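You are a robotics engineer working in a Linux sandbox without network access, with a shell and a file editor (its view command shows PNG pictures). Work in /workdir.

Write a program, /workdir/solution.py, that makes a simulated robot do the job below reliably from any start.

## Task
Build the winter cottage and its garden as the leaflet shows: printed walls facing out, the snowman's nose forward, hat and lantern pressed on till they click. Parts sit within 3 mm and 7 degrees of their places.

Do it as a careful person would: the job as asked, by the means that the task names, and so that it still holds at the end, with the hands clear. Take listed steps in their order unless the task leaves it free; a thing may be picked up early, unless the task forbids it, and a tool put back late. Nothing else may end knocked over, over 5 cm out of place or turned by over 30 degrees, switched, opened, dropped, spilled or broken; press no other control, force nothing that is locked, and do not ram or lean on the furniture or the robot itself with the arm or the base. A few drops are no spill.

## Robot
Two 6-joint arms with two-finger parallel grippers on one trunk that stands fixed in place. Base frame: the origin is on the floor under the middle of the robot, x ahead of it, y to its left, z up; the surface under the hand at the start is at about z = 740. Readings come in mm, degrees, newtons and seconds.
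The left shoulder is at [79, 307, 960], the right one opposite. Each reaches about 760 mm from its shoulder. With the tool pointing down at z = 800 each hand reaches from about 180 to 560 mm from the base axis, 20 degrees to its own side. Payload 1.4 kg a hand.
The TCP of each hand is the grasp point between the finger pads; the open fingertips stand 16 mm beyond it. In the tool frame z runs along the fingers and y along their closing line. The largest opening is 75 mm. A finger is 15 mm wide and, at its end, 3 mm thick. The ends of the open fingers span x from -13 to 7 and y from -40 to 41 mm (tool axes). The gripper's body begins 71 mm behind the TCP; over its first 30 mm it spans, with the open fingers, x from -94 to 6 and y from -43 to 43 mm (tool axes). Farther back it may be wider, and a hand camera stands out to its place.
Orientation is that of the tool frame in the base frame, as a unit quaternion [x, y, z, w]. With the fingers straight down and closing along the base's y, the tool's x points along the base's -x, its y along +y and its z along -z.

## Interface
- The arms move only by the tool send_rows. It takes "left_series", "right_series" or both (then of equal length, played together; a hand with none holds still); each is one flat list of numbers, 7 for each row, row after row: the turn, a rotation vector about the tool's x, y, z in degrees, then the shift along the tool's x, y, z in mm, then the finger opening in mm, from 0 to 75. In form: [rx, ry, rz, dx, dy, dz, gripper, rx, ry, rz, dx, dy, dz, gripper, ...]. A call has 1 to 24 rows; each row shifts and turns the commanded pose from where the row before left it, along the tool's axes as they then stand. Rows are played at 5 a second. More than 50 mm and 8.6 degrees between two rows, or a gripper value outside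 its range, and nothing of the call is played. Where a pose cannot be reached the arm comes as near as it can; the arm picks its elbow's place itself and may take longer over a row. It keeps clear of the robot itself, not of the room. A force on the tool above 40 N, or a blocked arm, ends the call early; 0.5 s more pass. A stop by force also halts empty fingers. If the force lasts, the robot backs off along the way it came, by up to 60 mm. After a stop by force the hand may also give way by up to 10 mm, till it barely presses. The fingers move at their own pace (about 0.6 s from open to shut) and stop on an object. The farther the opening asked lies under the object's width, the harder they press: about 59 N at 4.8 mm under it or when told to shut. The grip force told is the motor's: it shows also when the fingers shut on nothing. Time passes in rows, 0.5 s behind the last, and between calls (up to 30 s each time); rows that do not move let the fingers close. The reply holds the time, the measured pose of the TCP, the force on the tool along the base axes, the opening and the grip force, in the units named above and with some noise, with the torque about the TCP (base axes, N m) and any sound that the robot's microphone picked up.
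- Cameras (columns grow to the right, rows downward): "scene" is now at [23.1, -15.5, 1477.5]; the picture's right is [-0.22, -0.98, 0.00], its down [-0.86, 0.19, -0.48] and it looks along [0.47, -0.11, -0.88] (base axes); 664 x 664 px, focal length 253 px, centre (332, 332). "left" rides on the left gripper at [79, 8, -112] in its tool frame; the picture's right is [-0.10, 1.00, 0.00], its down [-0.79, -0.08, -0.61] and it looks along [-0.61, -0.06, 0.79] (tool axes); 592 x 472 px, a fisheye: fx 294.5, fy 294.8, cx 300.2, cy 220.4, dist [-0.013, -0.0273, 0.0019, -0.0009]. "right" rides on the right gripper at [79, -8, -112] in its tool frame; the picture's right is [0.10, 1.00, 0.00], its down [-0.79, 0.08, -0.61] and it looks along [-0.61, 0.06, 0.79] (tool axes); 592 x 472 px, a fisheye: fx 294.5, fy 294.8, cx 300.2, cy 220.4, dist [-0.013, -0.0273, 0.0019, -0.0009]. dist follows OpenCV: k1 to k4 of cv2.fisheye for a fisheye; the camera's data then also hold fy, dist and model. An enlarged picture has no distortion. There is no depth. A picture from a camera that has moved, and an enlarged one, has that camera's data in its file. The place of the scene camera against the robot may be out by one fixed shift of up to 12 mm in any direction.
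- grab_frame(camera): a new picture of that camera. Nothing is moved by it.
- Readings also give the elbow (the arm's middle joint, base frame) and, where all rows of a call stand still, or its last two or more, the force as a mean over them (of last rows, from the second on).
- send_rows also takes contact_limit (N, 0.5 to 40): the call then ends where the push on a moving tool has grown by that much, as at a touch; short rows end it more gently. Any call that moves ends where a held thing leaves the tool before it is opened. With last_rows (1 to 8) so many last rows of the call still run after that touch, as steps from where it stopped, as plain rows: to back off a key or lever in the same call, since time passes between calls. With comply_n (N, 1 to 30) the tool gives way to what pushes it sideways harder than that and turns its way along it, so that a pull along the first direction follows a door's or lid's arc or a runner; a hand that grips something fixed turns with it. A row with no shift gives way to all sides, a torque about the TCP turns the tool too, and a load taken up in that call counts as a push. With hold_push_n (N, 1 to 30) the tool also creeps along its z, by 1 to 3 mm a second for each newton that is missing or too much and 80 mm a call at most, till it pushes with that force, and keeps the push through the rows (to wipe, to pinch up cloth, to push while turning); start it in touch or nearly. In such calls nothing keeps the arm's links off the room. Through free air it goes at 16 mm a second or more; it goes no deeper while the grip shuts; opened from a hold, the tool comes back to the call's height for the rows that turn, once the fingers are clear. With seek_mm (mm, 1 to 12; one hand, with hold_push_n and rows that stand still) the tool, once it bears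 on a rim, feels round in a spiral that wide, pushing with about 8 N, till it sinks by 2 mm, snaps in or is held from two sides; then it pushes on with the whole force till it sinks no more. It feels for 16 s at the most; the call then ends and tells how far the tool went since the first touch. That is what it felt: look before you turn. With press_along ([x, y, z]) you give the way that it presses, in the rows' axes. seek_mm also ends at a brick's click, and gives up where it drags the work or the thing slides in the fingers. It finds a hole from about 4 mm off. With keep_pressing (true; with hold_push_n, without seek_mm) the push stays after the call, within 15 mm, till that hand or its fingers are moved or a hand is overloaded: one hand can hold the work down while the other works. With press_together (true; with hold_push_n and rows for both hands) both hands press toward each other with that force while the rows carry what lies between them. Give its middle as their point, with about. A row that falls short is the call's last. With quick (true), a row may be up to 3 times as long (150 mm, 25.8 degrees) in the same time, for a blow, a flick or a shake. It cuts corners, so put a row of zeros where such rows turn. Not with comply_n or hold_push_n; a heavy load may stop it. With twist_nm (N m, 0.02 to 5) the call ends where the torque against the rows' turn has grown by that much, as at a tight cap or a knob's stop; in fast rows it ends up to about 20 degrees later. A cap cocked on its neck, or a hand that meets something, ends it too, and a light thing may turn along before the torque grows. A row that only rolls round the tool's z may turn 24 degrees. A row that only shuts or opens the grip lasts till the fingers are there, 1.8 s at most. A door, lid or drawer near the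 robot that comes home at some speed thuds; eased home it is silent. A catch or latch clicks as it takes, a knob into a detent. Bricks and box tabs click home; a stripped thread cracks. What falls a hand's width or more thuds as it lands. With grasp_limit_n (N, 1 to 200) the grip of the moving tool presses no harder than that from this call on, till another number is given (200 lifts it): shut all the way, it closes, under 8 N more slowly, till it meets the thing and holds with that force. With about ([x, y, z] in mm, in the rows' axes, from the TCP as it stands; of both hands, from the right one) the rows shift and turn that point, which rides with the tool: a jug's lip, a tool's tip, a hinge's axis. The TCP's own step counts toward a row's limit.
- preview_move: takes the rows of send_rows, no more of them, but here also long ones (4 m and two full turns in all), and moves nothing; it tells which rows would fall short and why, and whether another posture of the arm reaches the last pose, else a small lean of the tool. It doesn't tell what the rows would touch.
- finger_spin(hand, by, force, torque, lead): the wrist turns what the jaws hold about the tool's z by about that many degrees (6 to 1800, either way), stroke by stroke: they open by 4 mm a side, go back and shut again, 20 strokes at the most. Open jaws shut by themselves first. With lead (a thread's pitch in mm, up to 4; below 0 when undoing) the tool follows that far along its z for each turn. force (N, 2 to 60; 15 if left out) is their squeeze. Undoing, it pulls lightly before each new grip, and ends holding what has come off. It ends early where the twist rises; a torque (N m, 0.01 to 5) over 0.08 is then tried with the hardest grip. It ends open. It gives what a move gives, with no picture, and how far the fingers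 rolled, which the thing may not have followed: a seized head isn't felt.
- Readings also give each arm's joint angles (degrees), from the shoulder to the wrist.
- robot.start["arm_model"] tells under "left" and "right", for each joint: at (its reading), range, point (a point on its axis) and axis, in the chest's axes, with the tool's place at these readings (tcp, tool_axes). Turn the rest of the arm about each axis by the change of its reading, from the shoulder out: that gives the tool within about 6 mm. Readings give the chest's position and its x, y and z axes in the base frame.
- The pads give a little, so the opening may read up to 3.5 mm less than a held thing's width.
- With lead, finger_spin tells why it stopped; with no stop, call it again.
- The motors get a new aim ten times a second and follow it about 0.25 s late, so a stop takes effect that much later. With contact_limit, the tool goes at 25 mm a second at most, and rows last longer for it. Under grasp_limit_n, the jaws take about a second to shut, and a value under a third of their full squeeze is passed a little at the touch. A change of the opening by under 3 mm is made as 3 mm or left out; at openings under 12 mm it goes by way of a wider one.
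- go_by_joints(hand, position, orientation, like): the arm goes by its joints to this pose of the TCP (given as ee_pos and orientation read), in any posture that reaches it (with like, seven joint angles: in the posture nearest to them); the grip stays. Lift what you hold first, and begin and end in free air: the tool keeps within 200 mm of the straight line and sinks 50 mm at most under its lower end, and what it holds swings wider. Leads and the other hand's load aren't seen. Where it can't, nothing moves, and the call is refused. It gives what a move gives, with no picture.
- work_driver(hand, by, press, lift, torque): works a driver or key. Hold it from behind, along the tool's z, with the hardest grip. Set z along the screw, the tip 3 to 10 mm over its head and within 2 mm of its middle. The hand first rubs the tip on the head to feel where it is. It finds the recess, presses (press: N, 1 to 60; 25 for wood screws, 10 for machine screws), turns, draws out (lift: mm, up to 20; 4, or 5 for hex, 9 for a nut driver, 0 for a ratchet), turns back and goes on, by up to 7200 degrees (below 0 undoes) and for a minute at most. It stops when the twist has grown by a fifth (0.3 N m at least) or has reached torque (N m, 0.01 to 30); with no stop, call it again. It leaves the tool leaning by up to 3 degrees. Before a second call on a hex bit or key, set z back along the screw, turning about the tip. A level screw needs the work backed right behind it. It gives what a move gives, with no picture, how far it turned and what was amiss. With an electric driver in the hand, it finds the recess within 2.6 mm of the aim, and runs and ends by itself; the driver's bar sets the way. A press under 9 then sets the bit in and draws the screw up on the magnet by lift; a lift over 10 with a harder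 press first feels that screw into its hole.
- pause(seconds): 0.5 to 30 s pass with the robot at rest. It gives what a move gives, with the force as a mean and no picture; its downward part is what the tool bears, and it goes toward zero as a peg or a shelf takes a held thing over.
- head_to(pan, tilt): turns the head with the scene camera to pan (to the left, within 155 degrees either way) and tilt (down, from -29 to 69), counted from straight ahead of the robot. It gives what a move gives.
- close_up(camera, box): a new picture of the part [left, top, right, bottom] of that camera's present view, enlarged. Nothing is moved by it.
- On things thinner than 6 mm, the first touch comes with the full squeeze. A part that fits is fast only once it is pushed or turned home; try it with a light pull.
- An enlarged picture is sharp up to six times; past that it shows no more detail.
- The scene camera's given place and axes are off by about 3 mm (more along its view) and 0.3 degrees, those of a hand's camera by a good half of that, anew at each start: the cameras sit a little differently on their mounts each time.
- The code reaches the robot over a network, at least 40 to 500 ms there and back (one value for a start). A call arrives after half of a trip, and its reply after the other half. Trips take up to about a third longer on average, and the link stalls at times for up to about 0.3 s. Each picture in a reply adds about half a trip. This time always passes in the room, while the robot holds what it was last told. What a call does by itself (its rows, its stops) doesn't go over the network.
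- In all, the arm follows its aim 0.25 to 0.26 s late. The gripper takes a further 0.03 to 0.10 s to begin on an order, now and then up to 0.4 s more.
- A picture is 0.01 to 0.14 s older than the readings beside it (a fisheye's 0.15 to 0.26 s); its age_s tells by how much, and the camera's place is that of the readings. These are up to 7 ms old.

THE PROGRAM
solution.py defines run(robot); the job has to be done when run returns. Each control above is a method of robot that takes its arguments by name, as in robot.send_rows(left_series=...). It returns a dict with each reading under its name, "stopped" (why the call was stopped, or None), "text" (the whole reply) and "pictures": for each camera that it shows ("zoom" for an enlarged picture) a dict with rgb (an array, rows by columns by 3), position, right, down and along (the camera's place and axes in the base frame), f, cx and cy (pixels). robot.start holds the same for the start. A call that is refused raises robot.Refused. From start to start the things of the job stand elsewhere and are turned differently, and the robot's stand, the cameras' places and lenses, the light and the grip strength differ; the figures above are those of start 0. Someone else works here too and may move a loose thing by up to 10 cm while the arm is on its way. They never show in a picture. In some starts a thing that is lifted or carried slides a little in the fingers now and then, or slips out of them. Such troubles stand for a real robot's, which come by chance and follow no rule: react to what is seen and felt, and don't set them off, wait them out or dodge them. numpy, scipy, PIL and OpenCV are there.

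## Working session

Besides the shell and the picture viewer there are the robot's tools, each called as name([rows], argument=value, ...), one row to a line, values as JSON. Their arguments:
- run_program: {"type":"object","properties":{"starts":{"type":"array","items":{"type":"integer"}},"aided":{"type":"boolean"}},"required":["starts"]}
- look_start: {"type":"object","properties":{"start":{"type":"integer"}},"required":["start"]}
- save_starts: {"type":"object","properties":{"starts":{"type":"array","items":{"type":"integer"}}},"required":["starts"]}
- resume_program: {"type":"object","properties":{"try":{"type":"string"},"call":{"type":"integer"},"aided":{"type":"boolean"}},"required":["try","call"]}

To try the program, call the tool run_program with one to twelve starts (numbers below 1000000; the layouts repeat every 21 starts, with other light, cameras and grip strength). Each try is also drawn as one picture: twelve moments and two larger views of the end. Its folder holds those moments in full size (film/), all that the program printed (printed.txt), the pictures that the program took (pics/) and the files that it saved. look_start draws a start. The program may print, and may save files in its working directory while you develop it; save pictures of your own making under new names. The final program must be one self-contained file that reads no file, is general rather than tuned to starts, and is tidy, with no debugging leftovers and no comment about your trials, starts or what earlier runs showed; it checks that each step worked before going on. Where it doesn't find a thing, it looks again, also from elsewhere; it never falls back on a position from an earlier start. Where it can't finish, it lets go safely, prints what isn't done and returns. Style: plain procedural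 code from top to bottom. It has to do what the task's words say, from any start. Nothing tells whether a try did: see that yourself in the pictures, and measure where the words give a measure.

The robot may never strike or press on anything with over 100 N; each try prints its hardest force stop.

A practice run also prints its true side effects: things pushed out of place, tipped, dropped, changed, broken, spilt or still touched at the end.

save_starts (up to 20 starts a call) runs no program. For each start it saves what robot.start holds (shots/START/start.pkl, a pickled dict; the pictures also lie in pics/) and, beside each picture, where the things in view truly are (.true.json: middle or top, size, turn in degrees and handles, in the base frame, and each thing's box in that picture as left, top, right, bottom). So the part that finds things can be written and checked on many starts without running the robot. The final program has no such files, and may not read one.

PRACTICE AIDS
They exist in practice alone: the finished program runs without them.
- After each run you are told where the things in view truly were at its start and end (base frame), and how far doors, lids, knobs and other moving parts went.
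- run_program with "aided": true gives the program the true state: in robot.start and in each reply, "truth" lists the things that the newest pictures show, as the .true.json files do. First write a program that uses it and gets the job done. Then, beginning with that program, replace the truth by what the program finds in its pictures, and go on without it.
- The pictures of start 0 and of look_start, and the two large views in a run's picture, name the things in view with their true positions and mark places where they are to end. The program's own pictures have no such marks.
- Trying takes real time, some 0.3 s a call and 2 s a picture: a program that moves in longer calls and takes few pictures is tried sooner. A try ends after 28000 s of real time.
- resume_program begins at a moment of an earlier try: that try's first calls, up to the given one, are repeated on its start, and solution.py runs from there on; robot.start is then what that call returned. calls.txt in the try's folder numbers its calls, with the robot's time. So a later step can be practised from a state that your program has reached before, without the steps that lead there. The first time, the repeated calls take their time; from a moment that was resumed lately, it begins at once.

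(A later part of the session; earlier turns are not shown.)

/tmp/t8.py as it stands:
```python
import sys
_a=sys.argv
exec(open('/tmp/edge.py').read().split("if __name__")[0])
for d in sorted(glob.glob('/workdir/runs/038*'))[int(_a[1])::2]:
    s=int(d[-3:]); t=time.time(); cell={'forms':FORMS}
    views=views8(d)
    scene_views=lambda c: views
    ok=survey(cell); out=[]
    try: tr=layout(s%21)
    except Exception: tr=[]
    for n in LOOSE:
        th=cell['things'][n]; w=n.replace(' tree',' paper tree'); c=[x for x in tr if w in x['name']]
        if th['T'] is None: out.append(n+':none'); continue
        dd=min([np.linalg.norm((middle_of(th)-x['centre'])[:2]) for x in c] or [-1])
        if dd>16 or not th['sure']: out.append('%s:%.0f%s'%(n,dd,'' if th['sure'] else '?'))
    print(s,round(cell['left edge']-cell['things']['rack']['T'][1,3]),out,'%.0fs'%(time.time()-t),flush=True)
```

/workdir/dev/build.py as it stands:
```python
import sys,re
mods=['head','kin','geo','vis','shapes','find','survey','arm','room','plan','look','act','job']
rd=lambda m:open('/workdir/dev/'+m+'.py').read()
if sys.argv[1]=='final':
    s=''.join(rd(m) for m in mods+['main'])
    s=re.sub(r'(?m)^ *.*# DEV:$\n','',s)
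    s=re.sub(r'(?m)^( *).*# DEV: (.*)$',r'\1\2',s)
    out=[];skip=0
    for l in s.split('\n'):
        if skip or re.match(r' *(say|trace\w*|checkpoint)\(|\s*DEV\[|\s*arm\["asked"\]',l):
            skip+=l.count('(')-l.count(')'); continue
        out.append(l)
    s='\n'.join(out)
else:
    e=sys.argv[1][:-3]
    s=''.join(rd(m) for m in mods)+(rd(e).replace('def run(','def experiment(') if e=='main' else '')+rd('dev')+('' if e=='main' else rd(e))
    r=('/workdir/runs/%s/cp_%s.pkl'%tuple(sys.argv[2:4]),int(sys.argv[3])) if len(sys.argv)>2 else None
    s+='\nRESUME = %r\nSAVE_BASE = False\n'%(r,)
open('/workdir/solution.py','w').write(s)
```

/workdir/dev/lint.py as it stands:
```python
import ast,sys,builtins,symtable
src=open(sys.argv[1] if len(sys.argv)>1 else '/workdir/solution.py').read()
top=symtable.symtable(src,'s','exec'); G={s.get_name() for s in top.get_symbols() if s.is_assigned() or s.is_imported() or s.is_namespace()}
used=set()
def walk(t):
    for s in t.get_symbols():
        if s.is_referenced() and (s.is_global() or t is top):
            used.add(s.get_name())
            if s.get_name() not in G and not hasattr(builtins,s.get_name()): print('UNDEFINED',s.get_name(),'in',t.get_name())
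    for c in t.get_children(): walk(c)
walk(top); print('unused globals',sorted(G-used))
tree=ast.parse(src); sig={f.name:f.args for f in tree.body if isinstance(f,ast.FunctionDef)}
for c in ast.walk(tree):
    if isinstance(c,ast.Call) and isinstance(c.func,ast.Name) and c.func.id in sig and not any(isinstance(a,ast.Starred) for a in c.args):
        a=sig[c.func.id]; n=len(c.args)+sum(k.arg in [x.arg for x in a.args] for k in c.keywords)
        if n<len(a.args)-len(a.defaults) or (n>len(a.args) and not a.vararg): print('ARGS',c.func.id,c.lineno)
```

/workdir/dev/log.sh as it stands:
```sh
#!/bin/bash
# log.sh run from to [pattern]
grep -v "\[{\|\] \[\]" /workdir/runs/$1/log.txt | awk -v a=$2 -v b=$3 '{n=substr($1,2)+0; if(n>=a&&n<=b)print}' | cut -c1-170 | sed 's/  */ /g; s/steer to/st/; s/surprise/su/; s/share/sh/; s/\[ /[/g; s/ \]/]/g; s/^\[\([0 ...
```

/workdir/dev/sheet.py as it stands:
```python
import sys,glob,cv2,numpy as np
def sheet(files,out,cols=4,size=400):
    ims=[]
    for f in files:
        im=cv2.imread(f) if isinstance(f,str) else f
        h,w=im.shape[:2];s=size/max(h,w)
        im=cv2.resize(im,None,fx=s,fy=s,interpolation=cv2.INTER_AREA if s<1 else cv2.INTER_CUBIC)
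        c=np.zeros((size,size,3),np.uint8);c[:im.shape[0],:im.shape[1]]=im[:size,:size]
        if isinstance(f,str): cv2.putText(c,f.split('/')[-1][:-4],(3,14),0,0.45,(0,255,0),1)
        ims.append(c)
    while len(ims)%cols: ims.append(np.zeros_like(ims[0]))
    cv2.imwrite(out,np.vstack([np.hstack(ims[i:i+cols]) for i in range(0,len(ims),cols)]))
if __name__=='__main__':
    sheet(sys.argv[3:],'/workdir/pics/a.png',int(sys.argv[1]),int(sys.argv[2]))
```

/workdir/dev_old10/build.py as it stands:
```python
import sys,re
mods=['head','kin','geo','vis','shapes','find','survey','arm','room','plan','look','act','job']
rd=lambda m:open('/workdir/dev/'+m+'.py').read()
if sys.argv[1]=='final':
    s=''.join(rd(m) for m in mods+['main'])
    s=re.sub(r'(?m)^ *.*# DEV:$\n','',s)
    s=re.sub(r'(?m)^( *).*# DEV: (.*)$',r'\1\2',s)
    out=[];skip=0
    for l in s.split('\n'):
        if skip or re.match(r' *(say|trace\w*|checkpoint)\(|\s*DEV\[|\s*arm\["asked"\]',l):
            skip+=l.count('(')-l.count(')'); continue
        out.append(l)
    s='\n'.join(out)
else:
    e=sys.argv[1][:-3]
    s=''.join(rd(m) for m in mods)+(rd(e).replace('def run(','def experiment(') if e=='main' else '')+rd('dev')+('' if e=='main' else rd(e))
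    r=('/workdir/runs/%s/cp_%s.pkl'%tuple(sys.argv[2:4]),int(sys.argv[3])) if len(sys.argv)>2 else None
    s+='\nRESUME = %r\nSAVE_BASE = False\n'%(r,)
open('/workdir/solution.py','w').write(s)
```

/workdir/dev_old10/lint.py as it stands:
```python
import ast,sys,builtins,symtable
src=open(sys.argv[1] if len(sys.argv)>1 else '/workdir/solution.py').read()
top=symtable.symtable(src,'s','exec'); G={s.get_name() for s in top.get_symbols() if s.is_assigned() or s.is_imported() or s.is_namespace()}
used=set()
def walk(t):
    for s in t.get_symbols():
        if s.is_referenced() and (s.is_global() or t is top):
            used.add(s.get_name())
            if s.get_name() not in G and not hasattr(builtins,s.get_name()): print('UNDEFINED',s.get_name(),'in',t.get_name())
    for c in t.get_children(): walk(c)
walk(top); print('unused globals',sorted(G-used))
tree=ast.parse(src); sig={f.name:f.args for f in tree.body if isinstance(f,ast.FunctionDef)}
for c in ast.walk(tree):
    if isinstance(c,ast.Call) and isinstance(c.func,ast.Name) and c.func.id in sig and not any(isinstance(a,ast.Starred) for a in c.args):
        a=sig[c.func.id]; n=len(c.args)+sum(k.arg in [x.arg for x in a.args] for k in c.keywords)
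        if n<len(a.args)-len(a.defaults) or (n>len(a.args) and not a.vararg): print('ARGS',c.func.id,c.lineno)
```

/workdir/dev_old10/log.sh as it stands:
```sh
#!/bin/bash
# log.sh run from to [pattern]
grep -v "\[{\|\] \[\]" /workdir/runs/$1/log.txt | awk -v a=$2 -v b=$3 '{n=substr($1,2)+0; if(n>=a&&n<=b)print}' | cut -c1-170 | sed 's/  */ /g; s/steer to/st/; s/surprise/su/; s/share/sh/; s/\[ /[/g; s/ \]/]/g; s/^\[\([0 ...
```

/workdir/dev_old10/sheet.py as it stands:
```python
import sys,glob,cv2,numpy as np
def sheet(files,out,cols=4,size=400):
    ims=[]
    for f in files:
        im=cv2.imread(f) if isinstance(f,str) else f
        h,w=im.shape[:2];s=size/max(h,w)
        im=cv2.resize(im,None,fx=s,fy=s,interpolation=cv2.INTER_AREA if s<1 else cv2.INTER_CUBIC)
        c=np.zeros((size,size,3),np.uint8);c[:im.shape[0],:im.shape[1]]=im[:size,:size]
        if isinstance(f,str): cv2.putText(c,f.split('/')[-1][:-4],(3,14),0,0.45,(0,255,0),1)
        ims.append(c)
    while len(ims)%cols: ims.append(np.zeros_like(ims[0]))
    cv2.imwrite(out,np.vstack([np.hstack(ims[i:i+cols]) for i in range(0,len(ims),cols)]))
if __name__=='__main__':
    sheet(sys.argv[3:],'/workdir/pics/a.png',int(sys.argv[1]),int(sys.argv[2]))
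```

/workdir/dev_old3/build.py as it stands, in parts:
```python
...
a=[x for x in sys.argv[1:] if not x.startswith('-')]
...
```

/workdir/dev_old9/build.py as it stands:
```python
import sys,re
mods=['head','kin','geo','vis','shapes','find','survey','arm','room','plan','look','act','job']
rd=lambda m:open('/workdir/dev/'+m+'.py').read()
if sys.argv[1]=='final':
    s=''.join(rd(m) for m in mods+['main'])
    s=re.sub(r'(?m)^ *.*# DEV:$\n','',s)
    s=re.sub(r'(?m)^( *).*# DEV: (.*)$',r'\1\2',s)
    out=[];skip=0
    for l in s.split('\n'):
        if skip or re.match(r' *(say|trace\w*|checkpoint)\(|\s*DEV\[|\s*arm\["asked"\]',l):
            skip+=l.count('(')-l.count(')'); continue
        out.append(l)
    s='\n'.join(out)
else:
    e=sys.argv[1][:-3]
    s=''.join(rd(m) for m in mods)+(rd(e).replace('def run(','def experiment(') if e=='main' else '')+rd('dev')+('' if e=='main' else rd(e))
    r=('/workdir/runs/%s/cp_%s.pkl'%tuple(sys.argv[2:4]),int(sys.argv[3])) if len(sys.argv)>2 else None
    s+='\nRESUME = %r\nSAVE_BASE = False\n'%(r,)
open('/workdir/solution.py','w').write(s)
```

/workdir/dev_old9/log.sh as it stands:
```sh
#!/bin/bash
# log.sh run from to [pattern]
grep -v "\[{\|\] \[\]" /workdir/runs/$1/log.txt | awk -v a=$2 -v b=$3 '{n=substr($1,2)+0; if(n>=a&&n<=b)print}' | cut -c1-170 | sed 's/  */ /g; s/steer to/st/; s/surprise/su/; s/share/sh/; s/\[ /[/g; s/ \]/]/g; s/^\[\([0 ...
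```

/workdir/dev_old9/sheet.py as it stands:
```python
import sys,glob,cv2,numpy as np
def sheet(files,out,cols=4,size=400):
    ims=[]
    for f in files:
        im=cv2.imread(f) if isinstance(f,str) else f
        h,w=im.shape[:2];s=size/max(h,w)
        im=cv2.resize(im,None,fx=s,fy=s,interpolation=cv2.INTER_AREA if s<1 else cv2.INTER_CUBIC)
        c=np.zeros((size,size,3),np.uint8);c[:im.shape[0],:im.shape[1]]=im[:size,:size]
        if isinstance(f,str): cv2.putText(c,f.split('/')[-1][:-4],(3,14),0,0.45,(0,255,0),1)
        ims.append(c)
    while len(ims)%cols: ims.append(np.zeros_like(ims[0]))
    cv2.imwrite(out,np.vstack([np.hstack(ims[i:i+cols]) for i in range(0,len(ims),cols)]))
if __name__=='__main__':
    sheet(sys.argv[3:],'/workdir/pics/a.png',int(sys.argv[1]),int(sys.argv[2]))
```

resume_program(try="038_start136", call=154)

```text
start 136: the program ran to its end; ended at 564 s after 81 calls; force stops 0; side effects: none; picture: runs/039_start136/film.png
truly, at the start (base frame, mm): snowy garden base middle [370.0, -60.0, 749.0], turned -90.0 degrees; door gable middle [432.0, 263.0, 800.0], turned -92.0 degrees; window gable middle [472.0, 261.0, 800.0], turned -92.0 degrees; side wall middle [352.0, 266.0, 780.0], turned -92.0 degrees; side wall middle [392.0, 264.0, 780.0], turned -92.0 degrees; picket fence middle [348.0, 162.0, 767.0], turned -92.0 degrees; picket fence middle [388.0, 160.0, 767.0], turned -92.0 degrees; picket fence middle [428.0, 159.0, 767.0], turned -92.0 degrees; picket fence middle [468.0, 157.0, 767.0], turned -92.0 degrees; cottage roof middle [223.0, 216.0, 778.0], turned 3.0 degrees; battery tea light middle [218.0, 92.0, 758.0], turned -95.0 degrees; green paper tree middle [498.0, -92.0, 788.0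], turned -55.0 degrees; teal paper tree middle [577.0, -372.0, 779.0], turned -124.0 degrees; gold paper tree middle [201.0, -234.0, 770.0], turned 105.0 degrees; snowman body middle [372.0, -461.0, 772.0], turned 102.0 degrees; snowman head middle [289.0, 115.0, 749.0], turned 142.0 degrees
truly, at the end (base frame, mm): snowy garden base middle [370.0, -60.0, 749.0], turned -90.0 degrees; picket fence middle [348.0, 162.0, 767.0], turned -92.0 degrees; picket fence middle [388.0, 160.0, 767.0], turned -92.0 degrees; picket fence middle [428.0, 159.0, 767.0], turned -92.0 degrees; picket fence middle [468.0, 157.0, 767.0], turned -92.0 degrees; cottage roof middle [606.0, 217.0, 778.0], turned 91.0 degrees; battery tea light middle [405.0, -59.0, 772.0], turned -180.0 degrees; green paper tree middle [498.0, -92.0, 788.0], turned -55.0 degrees; teal paper tree middle [577.0, -372.0, 779.0], turned -124.0 degrees; gold paper tree middle [201.0, -234.0, 770.0], turned 105.0 degrees; snowman body middle [372.0, -461.0, 772.0], turned 102.0 degrees; snowman head middle [236.0, 3.0, 749.0], turned -150.0 degrees; lamp post middle [287.0, -291.0, 775.0], turned -107.0 degrees; gate post middle [347.0, -276.0, 772.0], turned -85.0 degrees; gate post middle [352.0, -336.0, 772.0], turned -85.0 degrees; snowman hat middle [170.0, -350.0, 746.0], turned -84.0 degrees
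```

```bash
cd /workdir; grep -v "fit base" runs/039_start136/log.txt | cut -c1-170 | head -150
```

```text
[156 384s] plan roof left None 14.2 [ 19. -13. 157.  26.  67. -66.]
[161 406s] fit rack               share 0.81 n 1164 surprise 0.9 d [0.4 1.5 0.4] [0.1 0.  0.1]
[162 406s] fit roof               share 0.84 n 379 col 0.85 surprise 0.7 d [ 0.4  1.8 -0.1] [0.1 0.  0. ] sd [0.11 0.15 0.2 ]
[162 406s] fit roof               share 0.84 n 379 col 0.85 surprise 0.5 d [ 0.4  0.4 -0.1] [0.1 0.  0. ] sd [0.11 0.15 0.2 ]
[163 411s] inch 1.07 [ 1.1  0.2 -0.1  0.1 -0.   0.1]
[164 412s] gripped roof 15.3 27.1
[169 423s] fit held roof          share 0.91 n 306 col 0.00 surprise 0.6 d [ 0.6 -0.1  0.1] [-0.  -0.1  0. ] sd [0.16 0.19 0.18]
[171 427s] steer to [ 0  0 -2] off [ 2.2 -0.4 -0.4] [-5.7, 0.3, 3.4] 15.3
[174 432s] plan snowman head left None 14.5 [ 49.  27. 127.  26.  90. -78.]
[178 452s] fit snowman head       share 0.82 n 149 col 0.62 surprise 0.4 d [-0.6 -0.3 -0.1] [-0.   0.  -0.9] sd [0.1  0.11 0.28]
[178 452s] fit snowman head       share 0.82 n 149 col 0.62 surprise 0.4 d [-0.6 -0.3 -0.1] [-0.   0.  -0.9] sd [0.1  0.11 0.28]
[178 452s] nose 0.86 median 0.15 turn 0
[179 456s] inch 1.21 [-0.6  0.9  0.5  0.1  0.1  0.1]
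[180 458s] gripped snowman head 20.3 23.2
[185 468s] fit held snowman head  share 0.85 n 131 col 0.00 surprise 0.5 d [ 0.2 -0.5  0.1] [ 0.   0.1 -0.4] sd [0.12 0.23 0.39]
[187 472s] steer to [ 0  0 -2] off [ 3.2  0.3 -0.9] [-1.2, -0.3, 4.2] 20.3
[190 477s] plan tea light left None 37.8 [ 34.  47. 118.  50.  69.  27.]
[194 490s] fit tea light          share 0.43 n 74 col 0.00 surprise 4.3 d [10.1  8.  -0.2] [-0.  -0.1 -0. ] sd [0.17 0.15 0.56]
[194 490s] fit tea light          share 0.94 n 79 col 0.47 surprise 0.9 d [ 1.6 -1.5  0.2] [0.1 0.1 0. ] sd [0.08 0.07 0.5 ]
[195 494s] inch 1.94 [-1.5  1.1  0.2  0.   0.2 -0. ]
[196 495s] inch 1.38 [ 1.  -0.8  0.5 -0.2 -0.2  0. ] asked [ 0.   -0.27  0.   -0.3   0.    0.16] got [ 0.01 -0.6   0.04 -0.45 -0.02  0.1 ]
[197 498s] gripped tea light 33.8 16.0
[202 509s] fit rack               share 0.86 n 1083 surprise 0.5 d [ 0.8 -0.7 -0. ] [-0.  -0.  -0.2]
[202 509s] fit held tea light     share 0.95 n 97 col 0.00 surprise 1.1 d [-0.2 -0.  -0.8] [-0.4 -0.4  0. ] sd [0.06 0.05 0.25]
[204 514s] steer to [ 0  0 -2] off [ 0.1  0.  -1.6] [-1.0, -0.7, 6.4] 33.8
[207 518s] plan tea light left goal 0.8 [ 11.   7. 154.   9.  79. -48.]
[209 522s] fit rack               share 0.73 n 834 surprise 0.6 d [-0.7  0.3 -0.3] [ 0.1  0.1 -0.1]
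[210 522s] fit tea light          share 0.77 n 177 col 0.60 surprise 0.4 d [ 0.4  0.9 -0. ] [0. 0. 0.] sd [0.07 0.13 0.19]
[210 522s] fit tea light          share 0.77 n 177 col 0.60 surprise 0.4 d [ 1.2  0.1 -0. ] [0. 0. 0.] sd [0.07 0.13 0.19]
[211 526s] inch 3.89 [-3.5  0.4 -1.7  0.1  0.5  0.2]
[212 528s] inch 2.16 [ 1.  -0.1  1.9  0.  -0.2 -0.2] asked [ 0.   -0.73  0.    0.    0.   -0.8 ] got [-0.03 -1.21  0.01  0.01 -0.07 -0.7 ]
[213 530s] inch 1.39 [-1.4  0.2 -0.2  0.1  0.2 -0. ] asked [ 0.    0.66  0.   -0.34  0.    0.19] got [ 0.04  0.71 -0.02 -0.03  0.07  0.3 ]
[214 532s] gripped tea light 34.0 16.0
[219 542s] fit held tea light     share 0.70 n 118 col 0.00 surprise 1.1 d [ 0.4 -0.8 -0.5] [ 0.3 -0.  -0. ] sd [0.13 0.17 0.23]
[221 545s] inch 2.79 [ 0.   2.8 -0.3  0.1  0.  -0. ]
[222 547s] inch 1.12 [-0.6  0.9 -0.2  0.   0.  -0. ] asked [ 0.    0.   -0.47  0.   -0.56  0.  ] got [ 0.09  0.06 -0.26  0.05 -0.3  -0.  ]
[223 548s] inch 1.03 [ 0.4 -1.  -0.  -0.   0.   0. ] asked [ 0.    0.   -0.25  0.    0.    0.23] got [ 0.08  0.02 -0.27 -0.18  0.1   0.4 ]
[224 550s] inch 0.64 [-0.2  0.5 -0.3 -0.   0.  -0.1] asked [ 0.   -0.13  0.23  0.    0.   -0.43] got [-0.07 -0.02  0.48 -0.11 -0.11 -0.5 ]
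[225 552s] inch 0.75 [-0.4 -0.6 -0.1 -0.   0.   0. ] asked [ 0.   -0.23  0.    0.    0.    0.24] got [ 0.08 -0.02 -0.28  0.13  0.    0.5 ]
[226 554s] inch 0.35 [-0.2 -0.3 -0.   0.  -0.  -0.1] asked [ 0.    0.    0.    0.    0.   -0.85] got [ 0.02 -0.07  0.03  0.   -0.01 -0.8 ]
[227 555s] dip to [0. 0. 4. 0. 0.] off [-0.1 -0.5  2. ]
[228 556s] steer to [-0.1 -0.5 -2. ] off [ 0.7 -0.  -1.8] [0.2, -0.5, 3.5] 34.0
[229 558s] steer to [ 0.3 -0.  -2. ] off [ 1.2  0.2 -1.1] [2.7, -2.8, 1.5] 34.0
[229 558s] IN tea light attempt 0 high -1.1
[234 562s] fit tea light          share 0.70 n 131 col 0.37 surprise 1.4 d [ 0.5  0.5 -0.7] [-0.2  0.3 -0. ] sd [0.13 0.19 0.27]
[234 562s] check tea light shift 1.0 angle 0.4 True
[234 562s] RESULT tea light True
[235 564s] CHECKPOINT end cpu 30 MB 222
```

```bash
cd /workdir; cp -r dev dev_old11; cd dev; python3 build.py final; python3 lint.py; cat > /tmp/unused.py <<'EOF'
import ast
src=open('/workdir/solution.py').read(); t=ast.parse(src)
for f in [n for n in t.body if isinstance(n,ast.FunctionDef)]:
    st={n.id for n in ast.walk(f) if isinstance(n,ast.Name) and isinstance(n.ctx,ast.Store)}|{a.arg for a in f.args.args}
    ld={n.id for n in ast.walk(f) if isinstance(n,ast.Name) and isinstance(n.ctx,ast.Load)}
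    u=st-ld-{'_'}
    if u: print(f.name,u)
print('long',[i+1 for i,l in enumerate(src.split('\n')) if len(l)>132])
EOF
python3 /tmp/unused.py; grep -n -i -E "DEV|say\(|trace|pickle|open\(|checkpoint|RESUME|trial|run 0|start [0-9]|truth" ../solution.py; head -20 ../solution.py; tail -45 ../solution.py; grep -n "#" ../solution.py | grep -v "^[0-9]*:# ---" | cut -c1-190
```

```text
unused globals ['run']
long []
import cv2
import numpy as np
from scipy.ndimage import gaussian_filter1d, maximum_filter1d
from scipy.spatial import ConvexHull
from scipy.spatial.transform import Rotation

PIXEL_CENTRE = 0.5
TABLE = 740.0


# ---------------------------------------------------------------- poses and the arms' geometry

SIDE = {"left": 1.0, "right": -1.0}
JOINT_RANGE = np.array([[-148, 173], [-88, 118], [2, 175], [-88, 88], [2, 178], [-118, 118.0]])
UPPER, FORE, BEND = 264.0, np.hypot(60, 245), np.arctan2(60, 245)
REACH = 512.0
DOWN = np.diag([-1.0, 1, -1])


def rot(vector):
    for arm in cell["arms"].values():
        calibrate(cell, arm)
    for name in LOOSE:
        if not (cell["things"][name]["sure"] or confirm(cell, name)):
            search(cell, name)
        cell["things"][name]["home"] = cell["things"][name]["T"]
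    return cell


def do_step(cell, name):
    """Does one step of the leaflet. The gables may lean till the roof is due."""
    if name == "tea light":
        clear_the_way(cell)
    if name in DRAGS:
        draw_near(cell, DRAGS[name])
    for gable in GABLES * (name == "roof"):
        make_sure(cell, gable)
    make_sure(cell, name, 4.5 if name in GABLES else 2.1)


def guarded(cell, work, name):
    """Does a piece of the job. If it is broken off, the hands put down what they hold."""
    try:
        work(cell, name)
    except (cell["robot"].Refused, ValueError) as trouble:
        print("broken off at the %s: %s" % (name, trouble))
        for arm in cell["arms"].values():
            sync_command(cell, arm)
            if arm["holds"]:
                handling(set_aside, cell, arm)


def run(robot):
    cell = prepare(robot)
    if cell is None:
        print("not done: anything, as the base, the rack and the holder weren't all found")
        return
    for name in STEPS:
        guarded(cell, do_step, name)
    for name in STEPS:
        if name not in NEEDS["roof"]:
            guarded(cell, make_sure, name)
    park(cell)
    missing = [name for name in STEPS if not cell["things"][name]["done"]]
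    print("not done: " + ", ".join(missing) if missing else "every part was seen in its place")
715:COLOURS = {  # log of red and of blue over green, and of brightness, against the table's wood; then their spreads
840:RESTS = {  # the telling colour, the size of its blob, and the ways a part may rest: its turn about x and about y
855:BULGING = ("snowman head", "snowman body", "green tree", "teal tree", "gold tree")  # the pads don't line these up
1045:STIFFNESS = np.array([80, 80, 80, 10, 10, 10.0])  # N m per radian
1046:FRICTION = np.array([0.34, 0.98, 0.45, 0.5, 0.6, 0.5])  # degrees by which a turning joint trails its aim
1047:SCATTER = np.array([0.09, 0.1, 0.17, 0.17, 0.09, 0.09])  # degrees by which a short step goes astray
1048:BIAS = np.array([-0.05, -0.15, -0.15, 0.12, 0, 0])  # degrees by which a joint's aim usually has to lie off its goal
1050:ERRORS = np.hstack([  # how far each unknown of an arm may be off: its stand, its camera's seat, then those of slack()
1359:PLATE = whole([solid(box(-120, 164, -432, 432, 789, 860))], [], [], None, [])  # it carries the arms
1507:GRIPS = {  # heights on the part where it may be pinched, where along the fingers, its width there, the squeeze (N)
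1514:END_GRIPS = {"fence": ([15], 9, 68, 40), "lantern": ([10.5], 13, 21, 15)}  # the same, from end to end
1539:        if kind == "snowman head":  # to reach under the plate
1621:        rests += [(0, 4), (0, 8)]  # let go that little aslant, a tree rights itself
1751:LOOSENESS = {"roof": ((1, 2.5), (1.5, 1.5, 2)), "snowman head": ((0.5, 0.5), (1, 1, 10))}  # mm and degrees, in its place
2146:DEPTHS = {"tea light": RECESS_DEPTH, "roof": 6, "snowman head": 24, "hat": 7, "lantern": 6}  # how far each goes in
2560:DRAGS = {"door gable": "rack", "window gable": "base"}  # which board may be drawn nearer before a step
2561:STEP_TIME, JOB_TIME = 450, 2700  # seconds after which the robot gives up
2562:MOST_MISHAPS = 6  # stops by force, and vain searches for a board
2602:        pull, give = (5, 5) if board == "base" else (2, 0)  # N that it takes, and mm by which the wall leans under it
```

```bash
cd /workdir; dev/log.sh 038_start133 436 520 | grep -v "inch \|fit base" | cut -c1-150 | head -70; grep -h "check roof" runs/038*/log.txt | tr '\n' ';'; python3 dev/sheet.py 2 750 runs/038_start133/film.png; ls runs/038_start133/film
```

```text
438 fit door gable sh 0.88 n 300 col 0.67 su 2.1 d [-3.1 -0.1 -0.] [-0.2 -3.9 -0.]
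438 check door gable shift 3.1 angle 3.9 True
444 fit door gable sh 0.91 n 268 col 0.71 su 2.1 d [-2.9 -0.2 -0.1] [-0.2 -3.8 -0.]
444 check door gable shift 2.9 angle 3.8 True
444 BAD door gable 2
444 ADJUST door gable right 0.7
447 fit door gable sh 0.98 n 159 col 0.00 su 1.0 d [-0.2 0. 0.] [0. 0.1 0.1]
449 gripped door gable 2.2 44.8
450 st [0. 0. 1.5] off [0.1 0.4 -0.4] [-5.2, -5.1, 0.7] 2.1
456 fit door gable sh 0.98 n 158 col 0.00 su 2.1 d [-3.1 0. -0.] [-0.2 -3.8 0.1]
456 check door gable shift 3.1 angle 3.8 True
459 fit door gable sh 0.83 n 300 col 0.61 su 2.1 d [-3. -0.3 -0.] [-0.1 -3.8 0.]
459 check door gable shift 3.0 angle 3.8 True
459 BAD door gable 2
459 ADJUST door gable right 0.7
462 fit door gable sh 0.98 n 164 col 0.00 su 0.7 d [-0.1 0.2 0.] [-0.1 0.1 0.1]
466 gripped door gable 2.1 51.3
467 st [0. 0. 1.5] off [0.3 0. 1.3] [-5.8, -3.8, 0.3] 2.1
472 fit door gable sh 0.97 n 96 col 0.00 su 0.6 d [-0. -0. -0.1] [0.1 0.1 0.1]
472 check door gable shift 0.1 angle 0.2 True
472 RESULT door gable True
475 fit window gable sh 0.83 n 224 col 0.00 su 1.9 d [-0.4 -0.1 -0.3] [0.1 -0. 0.4]
475 check window gable shift 0.5 angle 0.4 True
475 RESULT window gable True
475 plan roof left goal 1.4 [26. -13. 156. 25. 81. -37.]
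480 fit rack sh 0.89 n 1118 su 0.4 d [-0.7 -0.2 -0.2] [0. 0. -0.1]
481 fit roof sh 0.67 n 227 col 0.81 su 1.0 d [1. 3. -0.] [0.1 0. -0.1]
481 fit roof sh 0.67 n 228 col 0.81 su 0.3 d [-0.6 -0. -0.] [0. 0. -0.1]
483 gripped roof 15.3 30.4
486 ASTRAY left wanted [44.6 41.7 64.4 59.7 77.8 -49.9] off [-0.3 0.4 0.9 -0.7 -0.2 -0.3] 7.3
490 fit held roof sh 0.67 n 209 col 0.00 su 3.1 d [1.1 -0.1 -2.1] [1.2 -0.7 0.1]
490 fit held roof sh 0.86 n 217 col 0.00 su 1.4 d [0.1 0.3 -5.6] [-0.5 -0.3 0.]
495 dip to [0 0 6 0 0] off [-2.5 -1.3 3.8]
496 st [-2.5 -1.3 0.] off [-2.5 -0. 4.8] [4.9, -6.8, 2.9] 15.2
496 touch -0.8 trim [0.2 0. -0.7]
497 st [-2.8 -0. 12.] off [-2.8 -0.7 11.5] [-9.9, 7.5, -2.5] 15.2
500 fit held roof sh 0.58 n 212 col 0.00 su 1.7 d [-0.6 0.7 -0.9] [0.9 0.3 -0.2]
507 dip to [0 0 6 0 0] off [-2.8 1. 6.5]
508 st [-2.8 1. 0.] off [-2.1 2.8 6.5] [5.1, -4.1, 3.2] 15.2
508 touch 0.9 trim [0.1 -0. -0.2]
509 st [-1.9 2.8 12.] off [0.4 2.2 9.] [-3.2, 2.2, -1.1] 15.2
512 fit held roof sh 0.64 n 216 col 0.00 su 4.2 d [0.3 0.1 -4.] [0.7 -0.8 0.2]
512 fit held roof sh 0.86 n 217 col 0.00 su 1.4 d [0.2 0.1 -5.6] [-0.1 -0.2 0.]
512 SLID True
519 dip to [0 0 6 0 0] off [-1.8 -3. 3.1]
520 st [-1.8 -3. 0.] off [1.1 -2.3 0.1] [3.0, -1.7, -0.8] 15.2
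[346 775s] check roof shift 1.5 angle 0.2 True;[762 1487s] check roof shift 1.6 angle 0.1 True;[331 708s] check roof shift 2.9 angle 0.1 True;[334 711s] check roof shift 2.7 angle 0.1 True;[358 751s] check roof shift 0.4 angle 0.1 True;[690 1332s] check roof shift 0.3 angle 0.1 True;[288 612s] check roof shift 0.4 angle 0.1 True;[733 1434s] check roof shift 0.6 angle 0.1 True;[508 1317s] check roof shift 1.5 angle 1.3 True;[929 2096s] check roof shift 0.7 angle 0.1 True;[317 644s] check roof shift 0.4 angle 0.2 True;[778 1460s] check roof shift 0.6 angle 0.2 True;[309 712s] check roof shift 0.8 angle 1.1 True;[726 1461s] check roof shift 1.0 angle 0.1 True;[342 676s] check roof shift 0.7 angle 0.2 True;[749 1386s] check roof shift 1.3 angle 0.4 True;[352 814s] check roof shift 0.6 angle 1.0 True;[798 1691s] check roof shift 0.4 angle 0.1 True;[526 1181s] check roof shift 1.2 angle 0.1 True;[980 2043s] check roof shift 1.5 angle 0.1 True;[360 864s] check roof shift 1.1 angle 0.2 True;[793 1715s] check roof shift 0.4 angle 0.2 True;00_0s.png
01_66s.png
02_131s.png
03_221s.png
04_372s.png
05_556s.png
06_819s.png
07_1011s.png
08_1244s.png
09_1536s.png
10_1862s.png
11_2178s.png
```

```bash
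cd /workdir; sed -i "s/round(cell\['left edge'\]-cell\['things'\]\['rack'\]\['T'\]\[1,3\])/np.round(cell['sides'])/" /tmp/t8.py; (timeout 75 python3 /tmp/t8.py 0 > /tmp/t8_0.txt 2>&1 &) ; timeout 75 python3 /tmp/t8.py 1; sleep 3; cat /tmp/t8_0.txt; cd dev; python3 build.py final; python3 lint.py; python3 -c "
import importlib.util
s=importlib.util.spec_from_file_location('s','/workdir/solution.py'); m=importlib.util.module_from_spec(s); s.loader.exec_module(m); print('loads', len(m.STEPS))"; cp ../solution.py ../solution_final_E.py; rm -rf ../__pycache__
```

```text
124 [-463.  401.] ['snowman head:8?'] 8s
128 [-514.  336.] ['snowman head:11?', 'hat:none'] 8s
130 [-517.  343.] ['snowman head:7?'] 9s
132 [-385.  493.] ['snowman head:7?'] 7s
134 [-512.  351.] ['tea light:6?', 'snowman head:5?'] 8s
136 [-537.  341.] ['snowman head:7?', 'hat:none'] 8s
123 [-518.  344.] ['snowman head:3?'] 10s
125 [-509.  344.] ['tea light:-1?', 'snowman head:-1?'] 10s
129 [-514.  349.] ['tea light:6?', 'snowman head:11?', 'lamp post:-1?'] 10s
131 [-510.  349.] ['snowman body:6?', 'snowman head:6?', 'lamp post:-1?'] 8s
133 [-491.  397.] ['tea light:363?', 'snowman head:none'] 12s
unused globals ['run']
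loads 20
```

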